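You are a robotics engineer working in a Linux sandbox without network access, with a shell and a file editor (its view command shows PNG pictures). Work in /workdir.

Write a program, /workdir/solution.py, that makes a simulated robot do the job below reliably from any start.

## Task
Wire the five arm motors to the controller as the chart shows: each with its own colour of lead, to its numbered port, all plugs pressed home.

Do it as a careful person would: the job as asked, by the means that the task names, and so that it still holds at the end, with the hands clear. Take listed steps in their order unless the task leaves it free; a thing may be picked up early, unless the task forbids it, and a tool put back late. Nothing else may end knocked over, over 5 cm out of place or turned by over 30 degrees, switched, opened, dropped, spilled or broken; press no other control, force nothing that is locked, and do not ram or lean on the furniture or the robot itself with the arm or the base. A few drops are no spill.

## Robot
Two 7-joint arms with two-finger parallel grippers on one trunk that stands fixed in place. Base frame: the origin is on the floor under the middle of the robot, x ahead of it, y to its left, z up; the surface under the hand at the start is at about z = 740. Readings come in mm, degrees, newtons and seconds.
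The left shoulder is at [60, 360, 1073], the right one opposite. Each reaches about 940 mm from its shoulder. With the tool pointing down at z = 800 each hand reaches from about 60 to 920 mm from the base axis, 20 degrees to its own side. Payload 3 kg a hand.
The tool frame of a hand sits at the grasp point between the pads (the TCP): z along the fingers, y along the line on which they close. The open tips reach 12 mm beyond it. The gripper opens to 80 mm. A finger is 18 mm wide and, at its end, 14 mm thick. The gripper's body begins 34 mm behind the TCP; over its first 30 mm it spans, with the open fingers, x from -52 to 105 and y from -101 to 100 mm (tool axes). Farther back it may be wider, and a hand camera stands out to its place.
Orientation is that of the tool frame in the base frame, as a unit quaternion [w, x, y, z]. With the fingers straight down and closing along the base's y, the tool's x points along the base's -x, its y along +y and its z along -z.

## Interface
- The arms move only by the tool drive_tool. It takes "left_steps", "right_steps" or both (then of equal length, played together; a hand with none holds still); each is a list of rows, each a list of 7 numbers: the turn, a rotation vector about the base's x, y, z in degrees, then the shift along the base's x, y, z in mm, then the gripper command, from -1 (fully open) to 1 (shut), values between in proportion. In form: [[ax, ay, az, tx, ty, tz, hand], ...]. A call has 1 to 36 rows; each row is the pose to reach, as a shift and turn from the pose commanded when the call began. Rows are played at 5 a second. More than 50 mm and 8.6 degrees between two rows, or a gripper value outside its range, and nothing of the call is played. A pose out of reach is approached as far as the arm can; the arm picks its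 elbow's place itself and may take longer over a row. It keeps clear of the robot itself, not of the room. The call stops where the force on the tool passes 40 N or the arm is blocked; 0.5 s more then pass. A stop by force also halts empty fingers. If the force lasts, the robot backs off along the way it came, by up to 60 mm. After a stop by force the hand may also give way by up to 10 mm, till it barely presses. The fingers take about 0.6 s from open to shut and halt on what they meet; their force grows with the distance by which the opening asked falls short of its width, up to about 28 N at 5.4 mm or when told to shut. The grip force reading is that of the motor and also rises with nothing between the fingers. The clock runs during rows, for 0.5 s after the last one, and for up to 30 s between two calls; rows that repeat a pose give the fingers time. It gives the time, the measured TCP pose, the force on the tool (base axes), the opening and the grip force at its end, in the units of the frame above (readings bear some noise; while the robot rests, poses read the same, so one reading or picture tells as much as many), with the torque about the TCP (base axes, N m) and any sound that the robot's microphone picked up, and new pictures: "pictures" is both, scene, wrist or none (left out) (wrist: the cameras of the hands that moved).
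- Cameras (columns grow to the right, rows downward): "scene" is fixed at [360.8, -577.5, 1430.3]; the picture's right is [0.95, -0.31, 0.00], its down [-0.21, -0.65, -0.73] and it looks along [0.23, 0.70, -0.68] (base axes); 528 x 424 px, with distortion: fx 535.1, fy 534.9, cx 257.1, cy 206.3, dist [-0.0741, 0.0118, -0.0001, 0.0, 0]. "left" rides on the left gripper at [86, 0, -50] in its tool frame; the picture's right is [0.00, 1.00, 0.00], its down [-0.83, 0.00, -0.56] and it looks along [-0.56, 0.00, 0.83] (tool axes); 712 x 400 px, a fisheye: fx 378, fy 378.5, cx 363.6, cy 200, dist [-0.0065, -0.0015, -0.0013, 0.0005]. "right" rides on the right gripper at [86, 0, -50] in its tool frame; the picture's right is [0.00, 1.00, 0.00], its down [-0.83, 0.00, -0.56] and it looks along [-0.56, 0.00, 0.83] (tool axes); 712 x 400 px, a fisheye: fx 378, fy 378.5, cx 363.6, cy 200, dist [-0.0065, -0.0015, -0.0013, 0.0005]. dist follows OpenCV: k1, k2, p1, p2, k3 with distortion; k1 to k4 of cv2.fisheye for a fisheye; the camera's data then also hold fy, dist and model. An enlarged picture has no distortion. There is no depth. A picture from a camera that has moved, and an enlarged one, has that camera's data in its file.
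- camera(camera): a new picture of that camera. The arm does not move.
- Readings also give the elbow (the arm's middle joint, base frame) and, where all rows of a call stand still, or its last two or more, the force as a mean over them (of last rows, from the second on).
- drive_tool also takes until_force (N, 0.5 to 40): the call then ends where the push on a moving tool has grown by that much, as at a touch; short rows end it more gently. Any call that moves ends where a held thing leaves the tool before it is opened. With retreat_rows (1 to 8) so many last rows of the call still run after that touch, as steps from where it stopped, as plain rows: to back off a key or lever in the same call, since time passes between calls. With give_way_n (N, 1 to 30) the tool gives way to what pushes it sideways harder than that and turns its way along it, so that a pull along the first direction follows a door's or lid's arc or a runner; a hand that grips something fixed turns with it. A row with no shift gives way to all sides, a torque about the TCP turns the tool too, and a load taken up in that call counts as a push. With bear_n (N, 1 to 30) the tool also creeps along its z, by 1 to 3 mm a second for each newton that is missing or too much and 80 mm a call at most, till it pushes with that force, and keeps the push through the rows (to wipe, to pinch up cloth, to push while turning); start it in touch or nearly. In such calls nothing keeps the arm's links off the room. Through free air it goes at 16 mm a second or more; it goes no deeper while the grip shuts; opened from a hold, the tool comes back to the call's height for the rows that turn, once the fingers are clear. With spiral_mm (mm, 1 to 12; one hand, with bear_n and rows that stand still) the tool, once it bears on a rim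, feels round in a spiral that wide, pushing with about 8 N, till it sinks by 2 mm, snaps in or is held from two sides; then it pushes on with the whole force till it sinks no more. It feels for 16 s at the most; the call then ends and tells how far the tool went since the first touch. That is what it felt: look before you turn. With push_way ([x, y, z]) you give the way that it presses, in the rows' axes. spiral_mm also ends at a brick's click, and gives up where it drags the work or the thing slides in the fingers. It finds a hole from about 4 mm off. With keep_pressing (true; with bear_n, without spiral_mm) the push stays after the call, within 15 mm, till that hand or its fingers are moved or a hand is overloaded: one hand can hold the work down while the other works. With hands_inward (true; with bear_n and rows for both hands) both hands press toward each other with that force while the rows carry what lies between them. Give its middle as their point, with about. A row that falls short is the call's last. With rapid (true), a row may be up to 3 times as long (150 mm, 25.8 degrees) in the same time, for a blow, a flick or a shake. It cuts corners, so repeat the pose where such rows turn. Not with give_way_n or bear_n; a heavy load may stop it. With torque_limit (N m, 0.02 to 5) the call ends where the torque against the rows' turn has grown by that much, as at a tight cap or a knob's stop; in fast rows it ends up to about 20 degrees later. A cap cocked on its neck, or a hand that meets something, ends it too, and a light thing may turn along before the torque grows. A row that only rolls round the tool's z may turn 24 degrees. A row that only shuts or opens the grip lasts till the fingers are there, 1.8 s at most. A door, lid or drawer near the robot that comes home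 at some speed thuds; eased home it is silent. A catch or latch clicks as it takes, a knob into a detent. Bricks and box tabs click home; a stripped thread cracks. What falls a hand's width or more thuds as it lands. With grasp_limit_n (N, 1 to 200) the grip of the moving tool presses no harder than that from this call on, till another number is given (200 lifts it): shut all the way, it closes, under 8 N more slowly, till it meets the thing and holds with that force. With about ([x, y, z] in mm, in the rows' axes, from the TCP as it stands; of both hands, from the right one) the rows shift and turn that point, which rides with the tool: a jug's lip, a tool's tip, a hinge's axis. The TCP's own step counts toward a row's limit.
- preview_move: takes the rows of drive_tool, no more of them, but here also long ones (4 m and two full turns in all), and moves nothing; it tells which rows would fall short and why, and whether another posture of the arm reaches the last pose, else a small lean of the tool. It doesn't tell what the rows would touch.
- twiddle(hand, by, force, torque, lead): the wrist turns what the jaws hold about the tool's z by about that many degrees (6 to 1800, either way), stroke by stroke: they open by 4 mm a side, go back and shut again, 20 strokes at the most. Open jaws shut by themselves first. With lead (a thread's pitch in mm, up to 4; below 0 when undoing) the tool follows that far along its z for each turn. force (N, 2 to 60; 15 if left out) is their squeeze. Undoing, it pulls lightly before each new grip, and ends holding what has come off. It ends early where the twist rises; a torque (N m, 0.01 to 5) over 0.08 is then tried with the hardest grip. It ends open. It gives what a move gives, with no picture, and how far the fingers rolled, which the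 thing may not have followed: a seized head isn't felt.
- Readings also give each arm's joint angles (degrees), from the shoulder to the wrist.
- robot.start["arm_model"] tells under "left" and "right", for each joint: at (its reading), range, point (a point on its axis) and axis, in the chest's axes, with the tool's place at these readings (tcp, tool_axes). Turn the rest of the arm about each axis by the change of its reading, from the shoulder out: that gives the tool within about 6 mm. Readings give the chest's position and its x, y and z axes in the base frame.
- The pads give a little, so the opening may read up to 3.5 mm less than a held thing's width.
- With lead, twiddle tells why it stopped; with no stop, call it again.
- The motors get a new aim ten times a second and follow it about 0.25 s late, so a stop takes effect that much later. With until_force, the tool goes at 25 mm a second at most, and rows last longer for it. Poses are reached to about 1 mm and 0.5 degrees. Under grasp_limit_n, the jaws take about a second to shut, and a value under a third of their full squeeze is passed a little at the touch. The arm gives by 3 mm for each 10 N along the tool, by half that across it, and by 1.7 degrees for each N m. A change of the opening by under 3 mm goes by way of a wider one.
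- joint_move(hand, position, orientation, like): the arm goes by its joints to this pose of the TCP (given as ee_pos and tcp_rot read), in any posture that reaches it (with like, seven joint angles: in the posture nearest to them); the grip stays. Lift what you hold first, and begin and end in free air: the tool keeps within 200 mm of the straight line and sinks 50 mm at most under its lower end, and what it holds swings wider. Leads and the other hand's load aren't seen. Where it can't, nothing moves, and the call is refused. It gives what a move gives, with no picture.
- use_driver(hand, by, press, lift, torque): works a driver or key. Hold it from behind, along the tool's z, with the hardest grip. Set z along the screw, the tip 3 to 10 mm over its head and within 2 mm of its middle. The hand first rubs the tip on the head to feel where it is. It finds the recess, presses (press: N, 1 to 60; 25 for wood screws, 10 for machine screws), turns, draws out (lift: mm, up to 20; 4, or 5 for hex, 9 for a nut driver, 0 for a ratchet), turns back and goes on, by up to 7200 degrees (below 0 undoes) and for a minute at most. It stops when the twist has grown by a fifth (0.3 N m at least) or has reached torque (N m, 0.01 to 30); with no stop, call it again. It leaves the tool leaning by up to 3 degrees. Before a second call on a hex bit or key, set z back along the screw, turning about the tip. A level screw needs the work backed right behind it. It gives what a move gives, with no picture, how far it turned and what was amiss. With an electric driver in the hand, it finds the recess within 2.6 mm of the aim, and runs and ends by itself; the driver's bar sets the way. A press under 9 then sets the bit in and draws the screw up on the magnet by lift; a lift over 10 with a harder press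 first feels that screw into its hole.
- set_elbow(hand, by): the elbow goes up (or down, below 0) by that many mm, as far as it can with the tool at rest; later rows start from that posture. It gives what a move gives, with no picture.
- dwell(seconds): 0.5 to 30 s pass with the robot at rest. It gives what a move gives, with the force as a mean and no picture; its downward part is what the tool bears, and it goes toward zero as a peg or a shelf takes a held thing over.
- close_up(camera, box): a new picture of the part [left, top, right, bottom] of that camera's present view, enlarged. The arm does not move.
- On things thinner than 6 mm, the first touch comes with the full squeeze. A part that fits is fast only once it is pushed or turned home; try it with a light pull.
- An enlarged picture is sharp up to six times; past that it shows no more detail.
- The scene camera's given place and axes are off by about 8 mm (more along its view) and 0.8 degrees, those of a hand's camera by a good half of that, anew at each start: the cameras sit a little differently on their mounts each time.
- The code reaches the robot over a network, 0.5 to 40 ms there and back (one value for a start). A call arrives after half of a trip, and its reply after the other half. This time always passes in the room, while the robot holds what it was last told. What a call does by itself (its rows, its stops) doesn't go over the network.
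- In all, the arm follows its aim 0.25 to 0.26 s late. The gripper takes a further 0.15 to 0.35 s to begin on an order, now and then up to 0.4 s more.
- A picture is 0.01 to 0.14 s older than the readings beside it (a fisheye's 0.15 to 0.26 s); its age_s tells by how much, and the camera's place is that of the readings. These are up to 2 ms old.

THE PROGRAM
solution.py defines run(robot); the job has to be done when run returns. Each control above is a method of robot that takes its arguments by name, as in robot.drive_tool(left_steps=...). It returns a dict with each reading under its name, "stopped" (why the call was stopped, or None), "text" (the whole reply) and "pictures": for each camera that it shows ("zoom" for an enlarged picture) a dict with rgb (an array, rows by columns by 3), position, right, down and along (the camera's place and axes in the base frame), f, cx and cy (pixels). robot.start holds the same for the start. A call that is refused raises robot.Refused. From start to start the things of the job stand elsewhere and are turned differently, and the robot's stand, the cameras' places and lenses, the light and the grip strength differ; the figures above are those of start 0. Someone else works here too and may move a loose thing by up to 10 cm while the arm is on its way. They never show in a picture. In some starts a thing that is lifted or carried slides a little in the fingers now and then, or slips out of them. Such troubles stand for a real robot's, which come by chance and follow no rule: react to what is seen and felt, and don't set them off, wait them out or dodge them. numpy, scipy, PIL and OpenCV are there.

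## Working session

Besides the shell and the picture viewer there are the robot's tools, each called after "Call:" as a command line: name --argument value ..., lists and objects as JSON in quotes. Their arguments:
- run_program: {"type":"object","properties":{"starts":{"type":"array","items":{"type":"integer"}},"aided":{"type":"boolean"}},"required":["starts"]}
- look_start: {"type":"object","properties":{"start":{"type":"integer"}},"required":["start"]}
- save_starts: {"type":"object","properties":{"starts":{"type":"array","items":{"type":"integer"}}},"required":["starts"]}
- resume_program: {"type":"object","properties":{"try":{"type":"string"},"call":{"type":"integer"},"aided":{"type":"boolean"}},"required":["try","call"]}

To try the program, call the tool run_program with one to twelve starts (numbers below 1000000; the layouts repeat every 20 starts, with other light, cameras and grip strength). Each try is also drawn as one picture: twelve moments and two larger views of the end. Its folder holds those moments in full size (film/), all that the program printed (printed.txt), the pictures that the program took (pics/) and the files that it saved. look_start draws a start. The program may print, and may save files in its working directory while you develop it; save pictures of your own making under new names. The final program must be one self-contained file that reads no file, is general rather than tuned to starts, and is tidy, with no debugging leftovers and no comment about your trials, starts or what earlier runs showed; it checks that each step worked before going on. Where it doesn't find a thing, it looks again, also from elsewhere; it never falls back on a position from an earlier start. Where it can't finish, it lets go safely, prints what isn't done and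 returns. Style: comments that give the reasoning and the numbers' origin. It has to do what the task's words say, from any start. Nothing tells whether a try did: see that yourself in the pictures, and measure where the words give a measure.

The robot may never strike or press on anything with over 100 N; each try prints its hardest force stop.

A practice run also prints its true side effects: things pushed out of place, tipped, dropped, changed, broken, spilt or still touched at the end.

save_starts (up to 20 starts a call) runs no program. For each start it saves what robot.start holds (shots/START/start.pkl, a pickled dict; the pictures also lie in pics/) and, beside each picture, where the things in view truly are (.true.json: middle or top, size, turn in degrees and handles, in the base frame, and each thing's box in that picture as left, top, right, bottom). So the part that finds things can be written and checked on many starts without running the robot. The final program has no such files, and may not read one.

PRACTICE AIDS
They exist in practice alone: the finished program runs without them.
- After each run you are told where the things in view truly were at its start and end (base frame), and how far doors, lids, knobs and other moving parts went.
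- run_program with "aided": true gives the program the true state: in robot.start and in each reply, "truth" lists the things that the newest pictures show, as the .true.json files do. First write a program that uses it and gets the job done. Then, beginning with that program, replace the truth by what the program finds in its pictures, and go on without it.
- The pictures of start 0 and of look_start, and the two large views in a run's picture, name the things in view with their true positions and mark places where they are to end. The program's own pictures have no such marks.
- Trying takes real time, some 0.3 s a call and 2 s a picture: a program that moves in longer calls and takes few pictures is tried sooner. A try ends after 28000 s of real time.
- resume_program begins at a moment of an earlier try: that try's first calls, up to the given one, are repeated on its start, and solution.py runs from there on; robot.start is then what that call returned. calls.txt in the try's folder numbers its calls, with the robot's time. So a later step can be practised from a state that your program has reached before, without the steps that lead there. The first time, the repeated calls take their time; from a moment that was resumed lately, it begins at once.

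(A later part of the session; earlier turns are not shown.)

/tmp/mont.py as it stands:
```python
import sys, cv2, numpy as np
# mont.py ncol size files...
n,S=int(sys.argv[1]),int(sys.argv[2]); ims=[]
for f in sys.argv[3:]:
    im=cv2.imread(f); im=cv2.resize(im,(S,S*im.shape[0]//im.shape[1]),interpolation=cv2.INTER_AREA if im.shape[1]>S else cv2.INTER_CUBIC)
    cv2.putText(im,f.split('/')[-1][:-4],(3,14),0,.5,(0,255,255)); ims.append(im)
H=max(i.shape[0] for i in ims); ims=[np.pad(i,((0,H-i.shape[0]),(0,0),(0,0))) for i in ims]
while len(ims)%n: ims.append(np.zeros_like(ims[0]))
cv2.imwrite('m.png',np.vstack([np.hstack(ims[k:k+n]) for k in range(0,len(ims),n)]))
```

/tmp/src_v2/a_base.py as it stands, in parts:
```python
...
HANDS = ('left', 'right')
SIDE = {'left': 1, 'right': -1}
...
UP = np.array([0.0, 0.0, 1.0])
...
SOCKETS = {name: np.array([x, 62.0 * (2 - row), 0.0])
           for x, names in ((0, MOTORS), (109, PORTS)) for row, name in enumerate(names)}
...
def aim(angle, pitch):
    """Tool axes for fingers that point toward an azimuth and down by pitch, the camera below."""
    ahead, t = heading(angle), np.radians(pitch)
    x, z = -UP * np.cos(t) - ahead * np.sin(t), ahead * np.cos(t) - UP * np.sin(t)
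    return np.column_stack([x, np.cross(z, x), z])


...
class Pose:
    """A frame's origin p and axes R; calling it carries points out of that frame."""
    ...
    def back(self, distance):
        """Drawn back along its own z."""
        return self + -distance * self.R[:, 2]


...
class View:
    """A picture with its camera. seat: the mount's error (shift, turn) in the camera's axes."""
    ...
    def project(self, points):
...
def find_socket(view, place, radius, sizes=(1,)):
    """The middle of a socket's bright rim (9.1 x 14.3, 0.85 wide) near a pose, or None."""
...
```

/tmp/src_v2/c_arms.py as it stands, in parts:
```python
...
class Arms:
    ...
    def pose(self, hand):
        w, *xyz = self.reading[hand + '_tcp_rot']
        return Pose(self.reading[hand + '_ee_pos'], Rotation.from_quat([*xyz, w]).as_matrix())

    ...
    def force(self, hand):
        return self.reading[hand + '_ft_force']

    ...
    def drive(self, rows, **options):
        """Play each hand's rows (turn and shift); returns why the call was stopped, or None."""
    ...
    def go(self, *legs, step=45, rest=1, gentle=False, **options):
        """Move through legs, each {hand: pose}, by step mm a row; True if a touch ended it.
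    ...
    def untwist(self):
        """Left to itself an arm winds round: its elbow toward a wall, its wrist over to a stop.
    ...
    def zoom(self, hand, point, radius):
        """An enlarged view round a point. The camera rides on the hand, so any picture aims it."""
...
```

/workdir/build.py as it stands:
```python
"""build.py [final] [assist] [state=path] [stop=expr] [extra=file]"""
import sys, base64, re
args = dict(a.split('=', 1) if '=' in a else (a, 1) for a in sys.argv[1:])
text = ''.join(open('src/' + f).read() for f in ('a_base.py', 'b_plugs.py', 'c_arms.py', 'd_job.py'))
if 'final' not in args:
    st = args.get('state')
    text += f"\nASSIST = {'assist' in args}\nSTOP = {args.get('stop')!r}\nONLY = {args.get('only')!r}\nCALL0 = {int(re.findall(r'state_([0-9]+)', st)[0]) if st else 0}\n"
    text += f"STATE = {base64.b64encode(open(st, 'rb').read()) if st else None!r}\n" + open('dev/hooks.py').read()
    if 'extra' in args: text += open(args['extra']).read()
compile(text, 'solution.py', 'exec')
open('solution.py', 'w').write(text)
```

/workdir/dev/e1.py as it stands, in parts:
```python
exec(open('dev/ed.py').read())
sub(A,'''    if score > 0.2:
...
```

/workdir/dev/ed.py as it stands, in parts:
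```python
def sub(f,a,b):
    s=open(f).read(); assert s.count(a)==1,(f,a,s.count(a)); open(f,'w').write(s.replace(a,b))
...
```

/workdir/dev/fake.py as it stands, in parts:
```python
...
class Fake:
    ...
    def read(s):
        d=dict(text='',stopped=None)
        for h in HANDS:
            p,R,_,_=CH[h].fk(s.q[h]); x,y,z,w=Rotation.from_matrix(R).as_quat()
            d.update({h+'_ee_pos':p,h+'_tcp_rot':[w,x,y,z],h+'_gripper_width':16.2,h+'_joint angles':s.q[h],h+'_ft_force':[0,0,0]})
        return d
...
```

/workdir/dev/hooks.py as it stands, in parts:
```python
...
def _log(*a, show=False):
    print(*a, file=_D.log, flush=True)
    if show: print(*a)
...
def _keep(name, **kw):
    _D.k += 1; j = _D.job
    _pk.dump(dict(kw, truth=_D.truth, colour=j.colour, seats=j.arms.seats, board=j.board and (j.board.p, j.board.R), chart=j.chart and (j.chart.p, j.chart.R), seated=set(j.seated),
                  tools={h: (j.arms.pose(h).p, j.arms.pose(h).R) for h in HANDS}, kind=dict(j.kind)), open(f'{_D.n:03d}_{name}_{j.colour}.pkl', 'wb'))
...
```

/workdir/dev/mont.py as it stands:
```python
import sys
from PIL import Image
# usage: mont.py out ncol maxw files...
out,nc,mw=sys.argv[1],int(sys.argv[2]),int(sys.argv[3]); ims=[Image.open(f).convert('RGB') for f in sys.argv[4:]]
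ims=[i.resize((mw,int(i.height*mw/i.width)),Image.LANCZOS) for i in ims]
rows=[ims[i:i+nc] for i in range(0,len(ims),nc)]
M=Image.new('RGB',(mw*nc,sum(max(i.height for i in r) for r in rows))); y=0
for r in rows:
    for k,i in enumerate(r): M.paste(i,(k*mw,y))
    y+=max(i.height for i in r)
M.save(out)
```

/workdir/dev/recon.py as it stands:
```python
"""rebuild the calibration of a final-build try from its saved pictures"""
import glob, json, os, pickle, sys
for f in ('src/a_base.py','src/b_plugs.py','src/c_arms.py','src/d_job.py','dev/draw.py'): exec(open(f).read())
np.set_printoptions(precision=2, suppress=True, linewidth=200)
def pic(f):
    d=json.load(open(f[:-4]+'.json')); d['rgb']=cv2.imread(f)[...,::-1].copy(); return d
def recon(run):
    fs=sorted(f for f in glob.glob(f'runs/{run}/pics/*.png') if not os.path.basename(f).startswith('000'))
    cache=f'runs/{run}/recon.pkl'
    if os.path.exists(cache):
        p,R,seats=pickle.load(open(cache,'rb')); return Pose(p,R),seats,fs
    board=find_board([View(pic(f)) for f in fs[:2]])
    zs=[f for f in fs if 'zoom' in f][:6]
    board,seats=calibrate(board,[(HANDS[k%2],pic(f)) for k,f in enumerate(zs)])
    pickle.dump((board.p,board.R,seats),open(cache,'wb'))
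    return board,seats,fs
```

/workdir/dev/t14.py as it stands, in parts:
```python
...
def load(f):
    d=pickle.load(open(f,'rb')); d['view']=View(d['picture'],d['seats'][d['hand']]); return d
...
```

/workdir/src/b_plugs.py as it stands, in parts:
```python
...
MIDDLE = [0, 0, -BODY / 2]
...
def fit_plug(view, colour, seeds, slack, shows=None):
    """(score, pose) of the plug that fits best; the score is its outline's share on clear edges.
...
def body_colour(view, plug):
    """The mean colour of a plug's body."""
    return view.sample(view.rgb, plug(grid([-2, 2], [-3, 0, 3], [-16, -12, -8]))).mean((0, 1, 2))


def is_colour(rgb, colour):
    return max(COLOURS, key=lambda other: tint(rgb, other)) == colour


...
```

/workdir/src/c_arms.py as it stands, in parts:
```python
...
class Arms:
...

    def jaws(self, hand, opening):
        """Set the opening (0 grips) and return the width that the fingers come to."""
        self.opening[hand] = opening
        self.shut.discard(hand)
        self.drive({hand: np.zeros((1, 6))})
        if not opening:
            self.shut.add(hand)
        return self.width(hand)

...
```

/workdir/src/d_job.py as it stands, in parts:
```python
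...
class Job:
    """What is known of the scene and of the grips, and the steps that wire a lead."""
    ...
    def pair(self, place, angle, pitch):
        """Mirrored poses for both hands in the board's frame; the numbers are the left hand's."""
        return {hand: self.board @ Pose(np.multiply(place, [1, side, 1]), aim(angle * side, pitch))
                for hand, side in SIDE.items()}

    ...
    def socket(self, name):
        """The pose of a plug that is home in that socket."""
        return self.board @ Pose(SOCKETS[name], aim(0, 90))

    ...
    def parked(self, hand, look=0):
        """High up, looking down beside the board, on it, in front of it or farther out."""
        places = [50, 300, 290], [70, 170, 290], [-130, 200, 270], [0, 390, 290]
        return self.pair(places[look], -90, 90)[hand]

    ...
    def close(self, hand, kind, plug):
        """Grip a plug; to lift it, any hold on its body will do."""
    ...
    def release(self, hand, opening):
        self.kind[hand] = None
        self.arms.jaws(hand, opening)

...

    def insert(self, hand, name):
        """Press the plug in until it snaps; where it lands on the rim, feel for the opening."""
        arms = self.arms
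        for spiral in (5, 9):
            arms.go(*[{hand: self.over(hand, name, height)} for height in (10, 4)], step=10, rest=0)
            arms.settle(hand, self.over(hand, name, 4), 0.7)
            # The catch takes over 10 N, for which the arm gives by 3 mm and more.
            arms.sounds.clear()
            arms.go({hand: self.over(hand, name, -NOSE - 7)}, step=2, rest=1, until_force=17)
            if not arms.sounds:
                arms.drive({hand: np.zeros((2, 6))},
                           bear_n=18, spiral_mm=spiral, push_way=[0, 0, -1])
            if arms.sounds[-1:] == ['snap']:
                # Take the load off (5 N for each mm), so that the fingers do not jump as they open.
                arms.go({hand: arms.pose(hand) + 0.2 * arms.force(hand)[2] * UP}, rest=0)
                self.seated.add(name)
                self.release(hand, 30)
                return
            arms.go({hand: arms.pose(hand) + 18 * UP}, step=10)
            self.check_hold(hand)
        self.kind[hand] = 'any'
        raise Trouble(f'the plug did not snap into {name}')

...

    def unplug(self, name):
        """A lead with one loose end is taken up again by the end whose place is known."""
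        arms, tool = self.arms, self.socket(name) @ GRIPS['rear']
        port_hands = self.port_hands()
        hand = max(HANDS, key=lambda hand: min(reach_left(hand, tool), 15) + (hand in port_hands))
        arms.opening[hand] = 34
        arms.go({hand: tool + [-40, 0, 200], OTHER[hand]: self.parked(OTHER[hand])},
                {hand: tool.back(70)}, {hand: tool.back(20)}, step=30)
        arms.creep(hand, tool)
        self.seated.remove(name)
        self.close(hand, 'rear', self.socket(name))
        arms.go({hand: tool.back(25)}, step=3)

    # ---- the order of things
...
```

View /workdir/m.png

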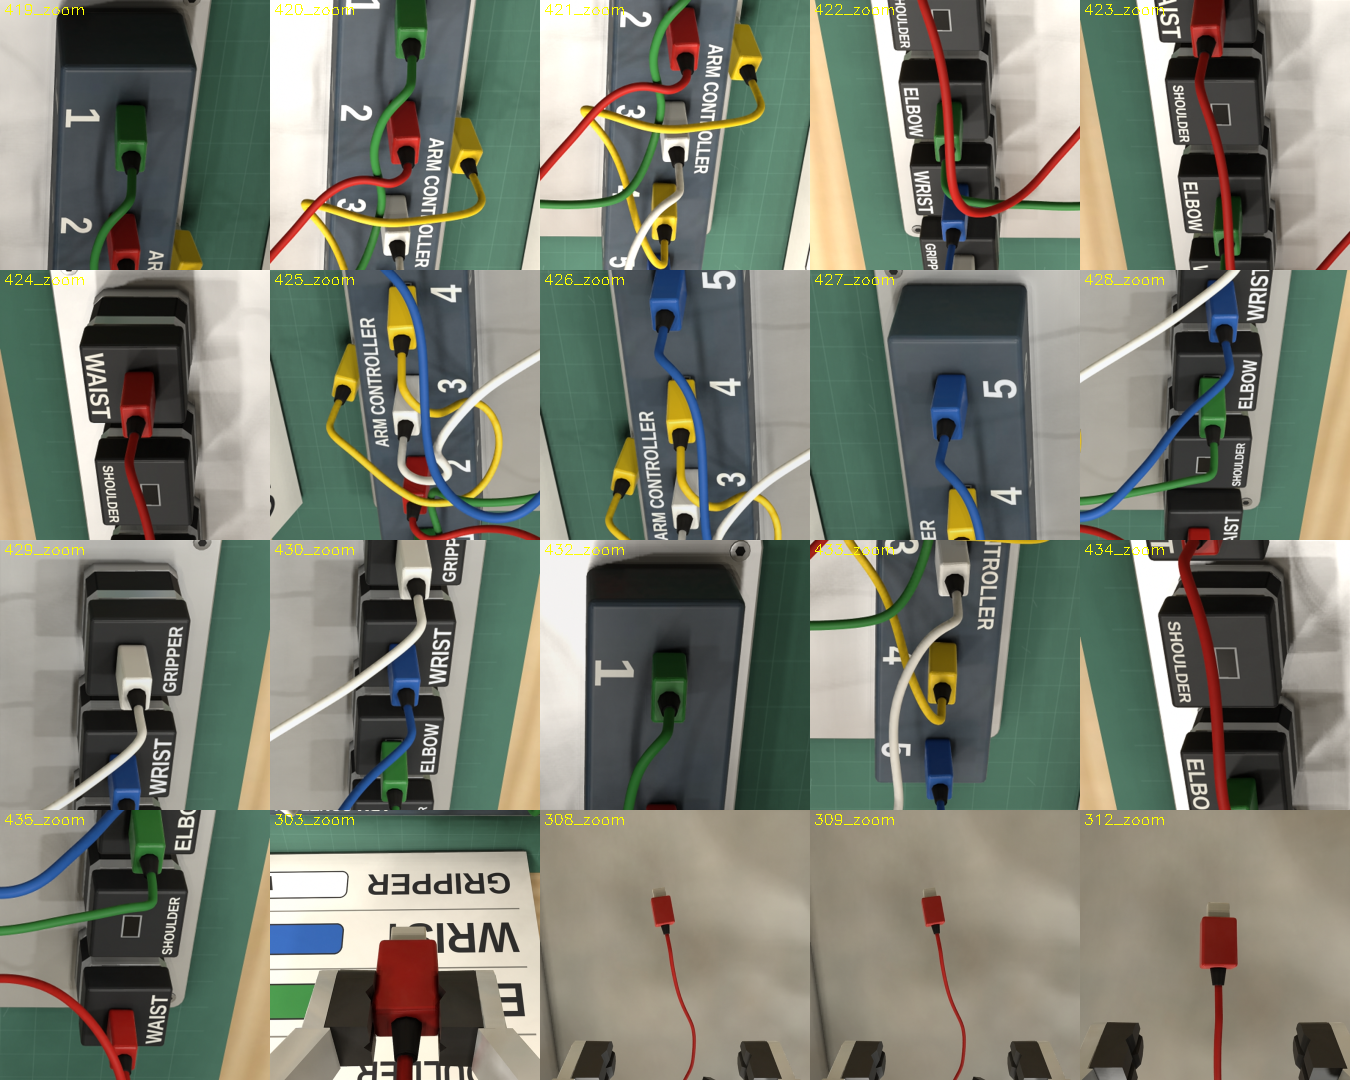

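```bash
cd /workdir && for r in 202 215 214; do echo == $r; awk '{printf "%s:%s%s ", $1, $2, ($4=="drive_tool"?"":($4=="close_up"?"z":($4=="camera"?"c":"J")))}' runs/036_start$r/calls.txt | cut -c500-2600 | fold -w 220; echo; ls runs/036_start$r/pics | grep png | tr '\n' ' ' | sed 's/.png//g; s/_zoom/z/g' | cut -c150-620; echo; done; P=runs/036_start210/pics; python3 /tmp/mont.py 5 270 $P/{295,297,300,302,303,308,309,312,315,322,323,324,326,328,331,333,334,343,344}_zoom.png $P/359_left.png
```

```text
== 202
13.1z 62:116.6z 63:125.5 64:125.5z 65:128.3 66:128.4z 67:132.4 68:133.7 69:133.7z 70:141.7 71:141.7z 72:142.1z 73:144.4 74:145.9 75:149.3 76:150.0 77:151.2 78:155.5 79:155.5z 80:155.9z 81:161.2 82:162.8 83:163.5 84:164.3
 85:165.0 86:168.4 87:169.1 88:170.5 89:173.0 90:177.2 91:179.8J 92:179.9c 93:181.5c 94:185.3 95:185.3c 96:189.3 97:190.1 98:192.2 99:193.3 100:195.7 101:196.8 102:199.6 103:200.7 104:201.7 105:202.6 106:202.6c 107:203.8
c 108:209.2 109:209.2c 110:215.6 111:216.3 112:218.5 113:219.6 114:226.2 115:227.7J 116:227.8z 117:231.5z 118:237.2 119:237.2z 120:240.4 121:240.5z 122:244.7 123:246.0 124:248.8 125:249.9 126:250.0z 127:252.5 128:254.2 1
29:255.0 130:256.1 131:257.3 132:259.0 133:263.2 134:263.2z 135:265.9z 136:272.9 137:273.0z 138:276.6 139:276.6z 140:280.1 141:280.1z 142:284.0 143:285.5 144:285.5z 145:290.3 146:290.3z 147:290.7z 148:292.9 149:293.7 150
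:294.4 151:297.1 152:301.3 153:302.0 154:303.2 155:307.5 156:307.6z 157:307.9z 158:314.2 159:315.8 160:319.1 161:319.9 162:321.0 163:323.4 164:327.5 165:330.5J 166:330.5c 167:334.0c 168:339.8 169:339.8c 170:343.3 171:344
.0 172:344.8 173:346.9 174:348.1 175:355.7 176:355.7z 177:368.4z 178:371.9z 179:379.3 180:379.4z 181:383.7 182:385.0 183:387.6 184:388.7 185:388.7z 186:391.4 187:393.1 188:393.9 189:395.0 190:396.2 191:397.9 192:402.1 19
3:402.1z 194:405.3z 195:414.4 196:414.4z 197:417.3 198:417.4z 199:421.3 200:423.1 201:423.1z 202:430.4 203:430.5z 204:430.8z 205:433.2 206:434.8 207:437.4 208:440.7 209:441.5 210:442.6 211:447.0 212:447.0z 213:447.3z 214
:452.8 215:454.3 216:455.1 217:455.8 218:459.2 219:459.9 220:461.1 221:463.6 222:467.8 223:469.2J 224:472.1J 225:472.1c 226:474.3c 227:480.1 228:480.1c 229:484.2 230:486.4 231:487.5 232:494.7 233:496.2J 234:496.2z 235:50
0.3z 236:507.3 237:507.3z 238:510.1 239:510.1z 240:514.1 241:514.8 242:516.4 243:519.1 244:520.1 245:520.1z 246:522.6 247:524.6 248:525.9 249:527.1 250:528.8 251:533.0 252:533.0z 253:536.5z 254:543.7 255:543.7z 256:546.4
 257:546.5z 258:550.3 259:551.7 260:551.7z 261:556.2 262:556.3z 263:556.5z 264:558.8 265:560.3 266:561.1 267:564.4 268:56

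z 049z 052z 055z 057z 060z 067z 076z 077z 081z 083z 087z 090z 091z 099z 100z 115_left 116_right 118_left 131_left 132_right 134_left 143z 144z 146z 149z 154z 163z 164z 167z 169z 171z 174z 177z 178z 188z 189z 199_left 200_right 202_left 210z 211z 213z 215z 221z 229z 230z 233z 235z 238z 240z 241z 250z 251z 264_left 265_right 267_left 274z 275z 277z 279z 286z 293z 294z 297z 299z 302z 304z 305z 313z 314z 327_left 328_right 330_right 336z 338z 340z 345z 353z 354z 356z 358

== 215
:119.2z 62:121.9 63:121.9z 64:125.7 65:127.0 66:127.1z 67:134.2 68:134.2z 69:134.5z 70:136.7 71:138.2 72:141.5 73:142.2 74:143.8 75:148.3 76:148.3z 77:148.7z 78:154.0 79:155.5 80:156.2 81:156.9 82:157.7 83:158.4 84:161.7
 85:162.4 86:163.8 87:166.1 88:170.0 89:172.6J 90:172.7c 91:174.4c 92:178.2 93:178.2c 94:182.6 95:184.8 96:185.9 97:192.8 98:192.8z 99:196.2z 100:202.8 101:202.8z 102:205.6 103:205.6z 104:209.7 105:211.4 106:214.1 107:21
5.2 108:215.2z 109:217.8 110:219.5 111:220.6 112:221.7 113:223.4 114:227.6 115:227.6z 116:231.1z 117:239.5 118:239.5z 119:242.1 120:242.1z 121:245.8 122:247.3 123:247.4z 124:254.7 125:255.8 126:259.9 127:266.3 128:266.3z
 129:269.1z 130:277.5 131:277.5z 132:280.3 133:280.3z 134:284.3 135:285.6 136:285.6z 137:292.4 138:292.5z 139:292.7z 140:295.0 141:296.5 142:297.2 143:297.9 144:298.6 145:302.0 146:302.7 147:304.3 148:308.8 149:308.9z 15
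0:309.1z 151:315.5 152:317.0 153:317.7 154:318.4 155:319.3 156:322.6 157:323.3 158:324.4 159:326.9 160:331.1 161:334.0J 162:334.0c 163:336.9c 164:342.6 165:342.6c 166:347.1 167:349.2 168:350.3 169:357.4 170:357.5z 171:36
3.6 172:363.6z 173:366.3 174:366.3z 175:370.2 176:371.5 177:374.3 178:375.4 179:375.4z 180:377.9 181:379.8 182:380.9 183:382.1 184:383.8 185:387.9 186:387.9z 187:390.8z 188:398.0 189:398.0z 190:400.8 191:400.8z 192:404.8
 193:406.1 194:406.2z 195:410.7 196:410.7z 197:411.0z 198:413.2 199:414.8 200:415.5 201:416.2 202:419.5 203:420.2 204:421.4 205:425.9 206:425.9z 207:426.2z 208:431.7 209:433.3 210:434.0 211:437.3 212:438.0 213:439.1 214:
441.6 215:445.8 216:448.6J 217:448.7c 218:451.2c 219:456.4 220:456.4c 221:460.2 222:460.9 223:463.0 224:464.1 225:471.3 226:471.3z 227:474.6z 228:477.9z 229:483.7 230:483.7z 231:489.1 232:489.1z 233:491.8 234:491.8z 235:
495.7 236:497.1 237:499.8 238:500.9 239:500.9z 240:503.4 241:505.4 242:506.5 243:507.6 244:509.3 245:513.5 246:513.5z 247:517.3z 248:524.7 249:524.7z 250:527.5 251:527.5z 252:531.3 253:532.8 254:532.8z 255:537.4 256:537.
4z 257:537.6z 258:539.9 259:541.4 260:544.7 261:545.4 262:546.9 263:551.2 264:551.2z 265:551.5z 266:557.6 267:559.1 268:5

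z 040z 050z 051z 053z 056z 058z 064z 073z 074z 078z 080z 084z 087z 088z 096z 097z 113_left 114_right 116_left 123z 124z 126z 129z 134z 142z 143z 146z 148z 152z 158z 159z 162z 164z 167z 170z 171z 182z 183z 196_left 197_right 199_left 205z 207z 210z 215z 223z 224z 226z 228z 231z 234z 235z 244z 245z 256_left 257_right 260_left 266z 267z 268z 271z 273z 275z 280z 288z 289z 291z 293z 296z 299z 300z 307z 308z 320_left 321_right 323_right 329z 330z 331z 333z 335z 340z 348z 3

== 214
61:116.3 62:117.1 63:118.0 64:122.5 65:122.5z 66:122.8z 67:128.6 68:130.2 69:133.5 70:134.2 71:135.3 72:137.7 73:141.6 74:144.5J 75:144.5c 76:145.6c 77:149.8 78:149.8c 79:153.2 80:155.3 81:156.4 82:163.0 83:163.0z 84:166
.5z 85:173.6 86:173.6z 87:177.0 88:177.1z 89:180.9 90:182.4 91:185.2 92:186.3 93:186.3z 94:188.8 95:190.5 96:191.6 97:192.9 98:194.7 99:198.8 100:198.8z 101:201.8z 102:210.2 103:210.2z 104:213.0 105:213.0z 106:216.9 107:
218.2 108:218.2z 109:222.7 110:222.7z 111:223.0z 112:225.3 113:226.0 114:229.0 115:229.7 116:231.3 117:235.7 118:235.7z 119:235.9z 120:241.6 121:243.1 122:246.5 123:247.2 124:248.3 125:250.8 126:254.9 127:258.7J 128:258.
7c 129:261.7c 130:268.1 131:268.1c 132:272.4 133:274.6 134:275.7 135:282.8 136:282.8z 137:285.8z 138:292.8 139:292.8z 140:295.4 141:295.4z 142:298.9 143:298.9z 144:302.6 145:302.6z 146:306.4 147:308.0 148:311.9 149:312.8
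 150:316.5 151:316.5z 152:329.2 153:332.9 154:337.7 155:337.7z 156:343.1 157:343.1z 158:347.1 159:347.1z 160:351.0 161:352.3 162:354.8 163:355.9 164:355.9z 165:358.4 166:360.1 167:361.2 168:362.6 169:364.3 170:368.4 171:
368.4z 172:371.4z 173:379.7 174:379.7z 175:383.3 176:383.3z 177:387.6 178:389.1 179:389.1z 180:397.0 181:397.9 182:397.9z 183:398.2z 184:400.4 185:401.1 186:401.8 187:405.2 188:405.9 189:406.8 190:411.1 191:411.1z 192:41
1.4z 193:417.6 194:419.1 195:422.4 196:423.1 197:424.2 198:426.6 199:430.7 200:433.4J 201:434.9J 202:434.9c 203:437.1c 204:441.7 205:441.7c 206:445.4 207:447.5 208:448.4 209:455.5 210:455.5z 211:460.7z 212:463.1z 213:471
.2 214:471.2z 215:474.2 216:474.2z 217:478.3 218:479.8 219:482.5 220:483.6 221:483.6z 222:486.1 223:488.0 224:489.1 225:490.4 226:492.2 227:496.3 228:496.3z 229:500.1z 230:508.5 231:508.5z 232:511.1 233:511.2z 234:514.9 
235:516.2 236:516.2z 237:523.5 238:523.5z 239:523.7z 240:525.9 241:526.6 242:527.3 243:530.5 244:531.2 245:532.8 246:537.2 247:537.2z 248:537.4z 249:543.6 250:545.2 251:548.1 252:548.8 253:549.9 254:552.4 255:556.5 256:5
59.5J 257:559.5c 258:561.4c 259:567.9 260:567.9c 261:571.7 262:573.9 263:575.0 264:581.9 265:581.9z 266:588.8 267:588.8z 

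z 036z 039z 041z 044z 050z 059z 060z 064z 066z 070z 073z 074z 083z 084z 095_left 096_right 099_left 106z 107z 110z 112z 118z 126z 127z 130z 132z 135z 138z 139z 147z 148z 158_left 159_right 162_left 168z 169z 172z 174z 176z 178z 185z 190z 192z 195z 200z 208z 209z 211z 213z 217z 220z 221z 230z 231z 242_left 243_right 245_left 250z 251z 253z 255z 257z 262z 270z 271z 273z 275z 279z 281z 282z 290z 291z 301_left 302_right 304_right 310z 312z 314z 319z 327z 328z 330z 332z 3
```

View /workdir/m.png

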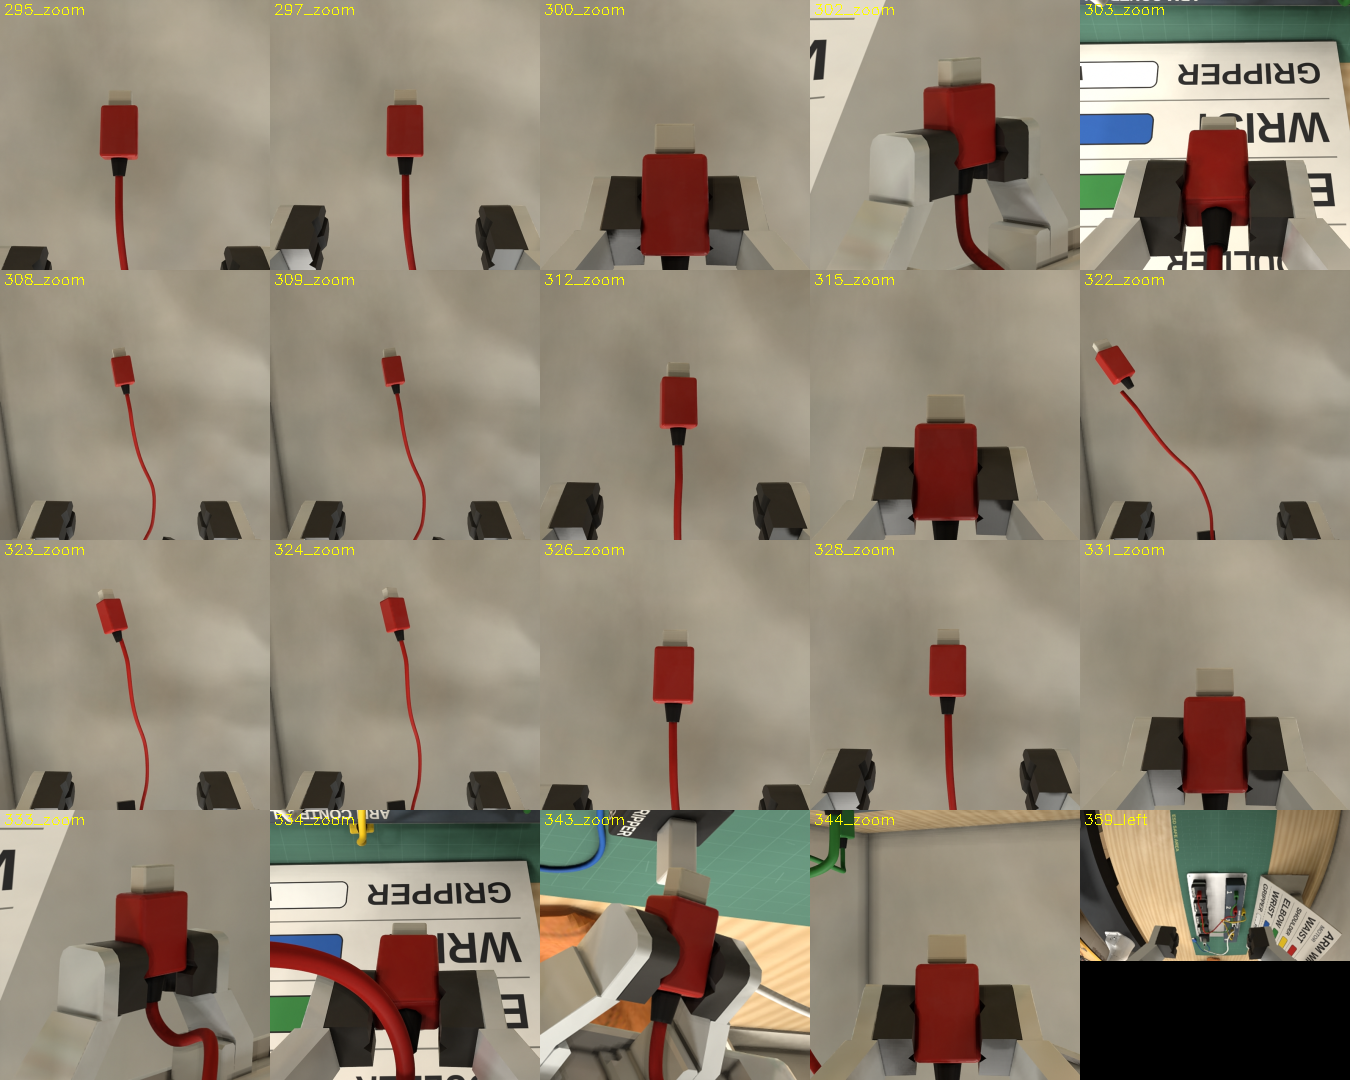

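```bash
cd /workdir && export OMP_NUM_THREADS=1 OPENBLAS_NUM_THREADS=1 && cat > /tmp/i2.py <<'EOF'
exec(open('dev/recon.py').read())
COL={'WAIST':'red','2':'red','SHOULDER':'yellow','4':'yellow','ELBOW':'green','1':'green','WRIST':'blue','5':'blue','GRIPPER':'white','3':'white'}
items=[]
for run in sorted(glob.glob('runs/036_*')):
    run=run[5:]; board,seats,fs=recon(run)
    for f in fs:
        if 'zoom' not in f: continue
        P=json.load(open(f[:-4]+'.json'))
        if not(1110<P['position'][2]<1150 and P['along'][2]<-.8 and abs(P['along'][0])<.05): continue
        P=pic(f); hand='left' if P['position'][1]>board.p[1] else 'right'
        v=View(P,seats[hand]); c=np.array(v.rgb.shape[1::-1])/2
        name=min(SOCKETS,key=lambda n:np.linalg.norm(v.project(board(SOCKETS[n]+[0,0,12]))-c))
        home=board@Pose(SOCKETS[name],aim(0,90))
        items.append((f[5:],name,P,seats[hand],(home.p,home.R),COL[name]))
for f in sorted(glob.glob('runs/03[0-5]_*/*_home_*.pkl')):
    d=pickle.load(open(f,'rb')); board=Pose(*d['board']); name=min(SOCKETS,key=lambda n:np.linalg.norm(board(SOCKETS[n])-d['home'][0]))
    items.append((f[5:],name,d['picture'],d['seats'][d['hand']],d['home'],d['colour']))
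pickle.dump(items,open('/tmp/homes.pkl','wb')); print(len(items))
EOF
python3 /tmp/i2.py; cat > /tmp/i3.py <<'EOF'
exec(open('dev/recon.py').read())
last=None
for f,name,P,seat,home,col in pickle.load(open('/tmp/homes.pkl','rb')):
    v=View(P,seat); home=Pose(*home)
    if f.split('/')[0]!=last: last=f.split('/')[0]; print('\n'+last,end=' ')
    if find_socket(v,home,4) is not None: print(name[:2],'EMPTY',end=' | '); continue
    score, plug = fit_plug(v, col, [home.back(proud) for proud in (0, 3.5, 7)],[1, 1, 4, 2, 2, 2], lambda points: points[..., 2] > home.p[2] + 0.5)
    print(name[:2],'%.2f %.1f%s'%(score,plug.p[2]-home.p[2],'' if is_colour(body_colour(v,plug),col) else ' COL'),end=' | ')
EOF
python3 /tmp/i3.py
```

```text
240

036_start201 1 0.48 0.4 | 2 0.40 -0.3 | 3 0.49 -1.2 | EL 0.50 -0.2 | SH 0.57 0.2 COL | WA 0.61 3.4 | 4 0.43 0.4 | 5 0.59 0.4 | GR 0.66 0.2 | WR 0.53 -0.0 | SH 0.49 -0.4 | 
036_start202 1 0.52 -0.2 | 2 0.52 -0.2 | 3 0.57 0.0 | EL 0.45 0.1 | SH 0.55 0.1 | WA 0.63 -0.2 | 4 0.51 -0.1 | 5 0.59 0.4 | GR 0.65 0.3 | WR 0.66 -0.3 | 
036_start210 1 0.29 0.8 | 2 0.53 -0.8 | 3 0.42 -1.3 COL | EL 0.40 -1.2 COL | SH 0.15 1.1 COL | WA 0.47 -0.5 | 3 0.44 0.8 | 4 0.22 -0.7 | 5 0.56 0.3 | EL 0.37 2.5 | GR 0.66 0.2 | WR 0.53 0.0 | 1 0.40 2.8 | 4 0.36 -1.5 | SH 0.27 3.4 COL | SH EMPTY | 1 0.28 2.0 | 2 0.45 -1.0 | 3 0.44 -0.2 | EL 0.39 -1.4 COL | SH 0.50 -0.3 COL | WA 0.49 -0.8 | 4 0.45 0.2 | 5 0.54 0.1 | EL 0.41 1.7 | GR 0.65 -0.2 | WR 0.58 -0.2 | 1 0.38 3.8 | SH 0.56 -0.2 COL | 1 0.42 0.3 | SH 0.50 0.5 | 
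036_start212 1 0.51 0.6 | 2 0.49 0.5 | 3 0.50 0.4 | EL 0.41 0.8 | SH 0.58 1.2 COL | WA 0.59 0.7 | 4 0.47 0.9 | 5 0.58 0.3 | GR 0.65 0.6 | WR 0.54 0.6 | SH 0.52 1.9 COL | SH 0.70 0.7 | 
036_start214 1 0.53 -1.1 | 2 0.58 -0.7 | 3 0.59 -0.6 | EL 0.52 -0.6 | SH 0.65 -0.3 | WA 0.60 -0.2 | 4 0.55 1.2 | 5 0.63 1.5 | GR 0.66 0.8 | WR 0.54 0.6 | 
036_start215 1 0.52 0.7 | 2 0.57 1.1 | 3 0.52 -0.8 | EL 0.39 0.2 | SH 0.55 0.3 COL | WA 0.63 -0.2 | 4 0.57 0.6 | 5 0.58 0.5 | GR 0.60 0.4 | WR 0.46 0.2 | SH 0.58 1.5 COL | SH 0.63 0.5 | 
030_start67 1 0.49 0.1 | 2 0.48 0.3 | 3 0.50 -0.1 | EL 0.41 -0.3 | SH 0.52 -0.1 | WA 0.35 0.2 | 4 0.15 0.6 | 5 0.58 -0.2 | GR 0.52 -0.3 | WR 0.60 -0.7 | 4 0.21 2.7 | 4 0.43 1.1 | 
030_start78 1 0.49 1.6 | 2 0.48 -0.0 | 3 0.58 0.5 | EL 0.44 -0.2 | SH 0.49 -0.1 | WA 0.62 -0.4 | 4 0.58 -0.2 | 5 0.61 0.2 | GR 0.32 0.8 | WR 0.66 -0.1 | 
032_start64 3 0.64 0.5 | 5 0.58 0.4 | GR 0.62 -0.0 | WR 0.22 -0.0 | WR 0.21 1.0 | WR 0.32 -0.1 | 
032_start71 3 0.56 -0.3 | 5 0.57 1.8 | GR 0.64 1.4 | WR 0.53 0.7 | 
033_start86 1 0.59 -0.1 | 2 0.53 0.6 | 3 0.53 -0.0 | EL 0.49 0.1 COL | SH 0.50 -0.1 | WA 0.63 -0.5 | 4 0.62 0.3 | 5 0.60 -0.1 | EL 0.58 -0.3 | GR 0.69 -0.2 | WR 0.64 -0.4 | 
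033_start99 1 0.56 0.6 | 2 0.57 -0.0 | 3 0.54 0.6 | EL 0.58 0.2 COL | SH 0.60 -0.1 COL | WA 0.67 0.4 | 4 0.59 -0.2 | 5 0.59 -0.3 | EL 0.61 -0.3 | GR 0.60 -0.1 | WR 0.44 -0.5 | SH 0.57 1.2 | 
034_start103 1 0.52 0.7 | 2 0.48 0.9 | 3 0.50 1.0 | EL 0.41 0.7 | SH 0.45 0.9 COL | WA 0.57 0.3 | 4 0.59 0.0 | 5 0.59 -0.3 | GR 0.69 0.4 | WR 0.53 -0.0 | SH 0.47 2.2 | 
034_start105 1 0.60 0.3 | 2 0.57 0.1 | 3 0.52 -0.6 | EL 0.54 0.2 | SH 0.60 0.5 COL | WA 0.64 0.4 | 4 0.58 0.0 | 5 0.61 0.1 | GR 0.66 -0.2 | WR 0.63 -0.0 | SH 0.47 1.2 | 
034_start108 1 0.48 -0.3 | 2 0.50 -0.4 | 3 0.54 -0.4 | EL 0.43 -0.6 | SH 0.53 -0.3 | WA 0.62 -0.6 | 4 0.48 1.3 | 5 0.62 0.7 | GR 0.66 -0.0 | WR 0.57 0.1 | 
034_start109 1 0.53 0.4 | 2 0.51 0.6 | 3 0.55 0.8 | EL 0.59 0.4 | SH 0.60 0.3 COL | WA 0.62 0.6 | 4 0.48 -0.0 | 5 0.58 -0.1 | GR 0.63 0.1 | WR 0.54 -0.0 | SH 0.50 0.2 | 
035_start101 1 0.46 0.1 | 3 0.44 0.3 | EL 0.38 0.2 COL | SH 0.63 0.3 | 4 0.66 0.2 | 5 0.59 -0.1 | EL 0.49 0.0 | GR 0.61 0.0 | WR 0.56 0.2 | 1 0.46 0.8 | 3 0.48 0.4 | EL 0.35 0.5 COL | SH 0.66 0.1 | 4 0.67 0.2 | 5 0.57 0.1 | EL 0.44 0.2 | GR 0.62 -0.0 | WR 0.57 0.8 | 1 0.48 0.6 | 3 0.48 0.2 | EL 0.34 0.2 COL | SH 0.64 0.2 | 4 0.67 0.2 | 5 0.59 -0.1 | EL 0.47 -0.1 | GR 0.60 0.0 | WR 0.59 0.6 | 
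035_start102 1 0.52 0.1 | 2 0.59 0.0 | EL 0.53 0.6 COL | SH 0.61 -0.1 | WA 0.64 -0.5 | 4 0.61 0.2 | 5 0.58 0.0 | EL 0.56 0.1 | WR 0.59 0.5 | 1 0.52 0.3 | 2 0.59 0.6 | EL 0.64 0.2 | SH 0.09 7.7 COL | WA 0.66 -0.3 | 4 0.27 5.9 | 5 0.59 0.4 | WR 0.59 0.4 | 4 0.24 3.3 | SH EMPTY | 4 0.32 2.1 | 1 0.52 0.1 | 2 0.58 0.2 | EL 0.54 0.5 COL | SH 0.62 -0.1 | WA 0.63 -0.1 | 4 0.61 -0.0 | 5 0.58 -0.1 | EL 0.61 0.0 | WR 0.60 0.4 | 
```

```bash
cd /workdir && cat dev/ed.py; python3 - <<'EOF'
exec(open('dev/ed.py').read())
sub(D,'''            if not arms.sounds:
                arms.drive({hand: np.zeros((2, 6))},
                           bear_n=18, spiral_mm=spiral, push_way=[0, 0, -1])
            if arms.sounds[-1:] == ['snap']:
                # Take the load off (5 N for each mm), so that the fingers do not jump as they open.
                arms.go({hand: arms.pose(hand) + 0.2 * arms.force(hand)[2] * UP}, rest=0)
                self.seated.add(name)
                self.release(hand, 30)
                return
''','''            if not arms.sounds:
                arms.bear(hand, spiral_mm=spiral)
            if arms.sounds[-1:] == ['snap']:
                self.press_home(hand, name)
                return
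''')
sub(D,'''    def insert(self, hand, name):
''','''    def press_home(self, hand, name):
        """The catch snaps 4 short of home, and friction can keep a plug anywhere on that way."""
        self.arms.bear(hand)
        self.seated.add(name)
        self.release(hand, 30)

    def insert(self, hand, name):
''')
sub(C,'''    def jaws(self, hand, opening):
''','''    def bear(self, hand, **options):
        """Press straight down for a second, with more force than a plug's catch takes."""
        self.drive({hand: np.zeros((5, 6))}, bear_n=18, push_way=[0, 0, -1], **options)

    def jaws(self, hand, opening):
''')
sub(D,'''    def unplug(self, name):
        """A lead with one loose end is taken up again by the end whose place is known."""
        arms, tool''','''    def grip_seated(self, name, kind):
        """Grip a plug that stands in its socket, and return the hand that has it."""
        arms, tool''')
sub(D,'''        self.close(hand, 'rear', self.socket(name))
        arms.go({hand: tool.back(25)}, step=3)
''','''        self.close(hand, kind, self.socket(name))
        return hand

    def unplug(self, name):
        """A lead with one loose end is taken up again by the end whose place is known."""
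        hand = self.grip_seated(name, 'rear')
        self.arms.go({hand: self.arms.pose(hand).back(25)}, step=3)

    def press_again(self, name):
        hand = self.grip_seated(name, 'any')
        self.press_home(hand, name)
        self.arms.go({hand: self.arms.pose(hand).back(170)}, step=30)
''')
EOF
cat > /tmp/x.py <<'EOF'

# experiment: pull some plugs a little, look from several places, press again
_inspect2 = Job.inspect
def inspect(self, rows):
    _inspect2(self, rows)
    if len(self.seated) < 10: return
    arms = self.arms; col = {n: c for m, c, p in rows for n in (m, p)}
    def truth(tag):
        r = arms.robot.camera(camera='left')
        _log(tag, [(t['name'][:3], *t['centre']) for t in r.get('truth', []) if t['name'].endswith('plug') and t['centre'][2] != 798], show=True)
    truth('not home after job')
    k = int(abs(self.board.p[0] * 100)) % 3
    names = [('1', 'ELBOW', '4'), ('WAIST', '3', 'WRIST'), ('2', 'GRIPPER', 'SHOULDER')][k]
    for name, lift in zip(names, (3, 4.5, 6)):
        arms.untwist()
        hand = self.grip_seated(name, 'any'); z0 = arms.pose(hand).p[2]
        arms.go({hand: arms.pose(hand).back(lift)}, step=2); _log('pulled', name, lift, arms.pose(hand).p[2] - z0, arms.force(hand), show=True)
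        self.release(hand, 30); self.seated.add(name); arms.go({hand: arms.pose(hand).back(170)}, step=30)
    arms.opening = dict.fromkeys(HANDS, 80)
    arms.go({h: self.parked(h) for h in HANDS}); arms.untwist(); truth('after pulls')
    for tag, place, angle, pitch in (('A', [55, 200, 140], -90, 65), ('C', [-50, 190, 130], -55, 62), ('B', [-100, 150, 120], -35, 60)):
        arms.go(self.pair(place, angle, pitch))
        for hand in HANDS:
            for name in SOCKETS:
                if SOCKETS[name][1] * SIDE[hand] < -70: continue
                home = self.socket(name); view = arms.zoom(hand, home(MIDDLE), 40); self.colour = col[name]
                _keep('view' + tag + name, picture=view.picture, hand=hand, home=(home.p, home.R))
    arms.go({h: self.parked(h) for h in HANDS}); arms.untwist()
    for name in names: self.press_again(name); arms.untwist()
    arms.go({h: self.parked(h) for h in HANDS}); truth('after pressing')
    raise KeyboardInterrupt
Job.inspect = inspect
EOF
python3 build.py extra=/tmp/x.py stop='t>1300'
```

```text
def sub(f,a,b):
    s=open(f).read(); assert s.count(a)==1,(f,a,s.count(a)); open(f,'w').write(s.replace(a,b))
def between(f,a,b,new):
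    s=open(f).read(); i=s.index(a); j=s.index(b,i) if b else len(s); open(f,'w').write(s[:i]+new+s[j:])
A,B,C,D=['src/'+f for f in ('a_base.py','b_plugs.py','c_arms.py','d_job.py')]
```

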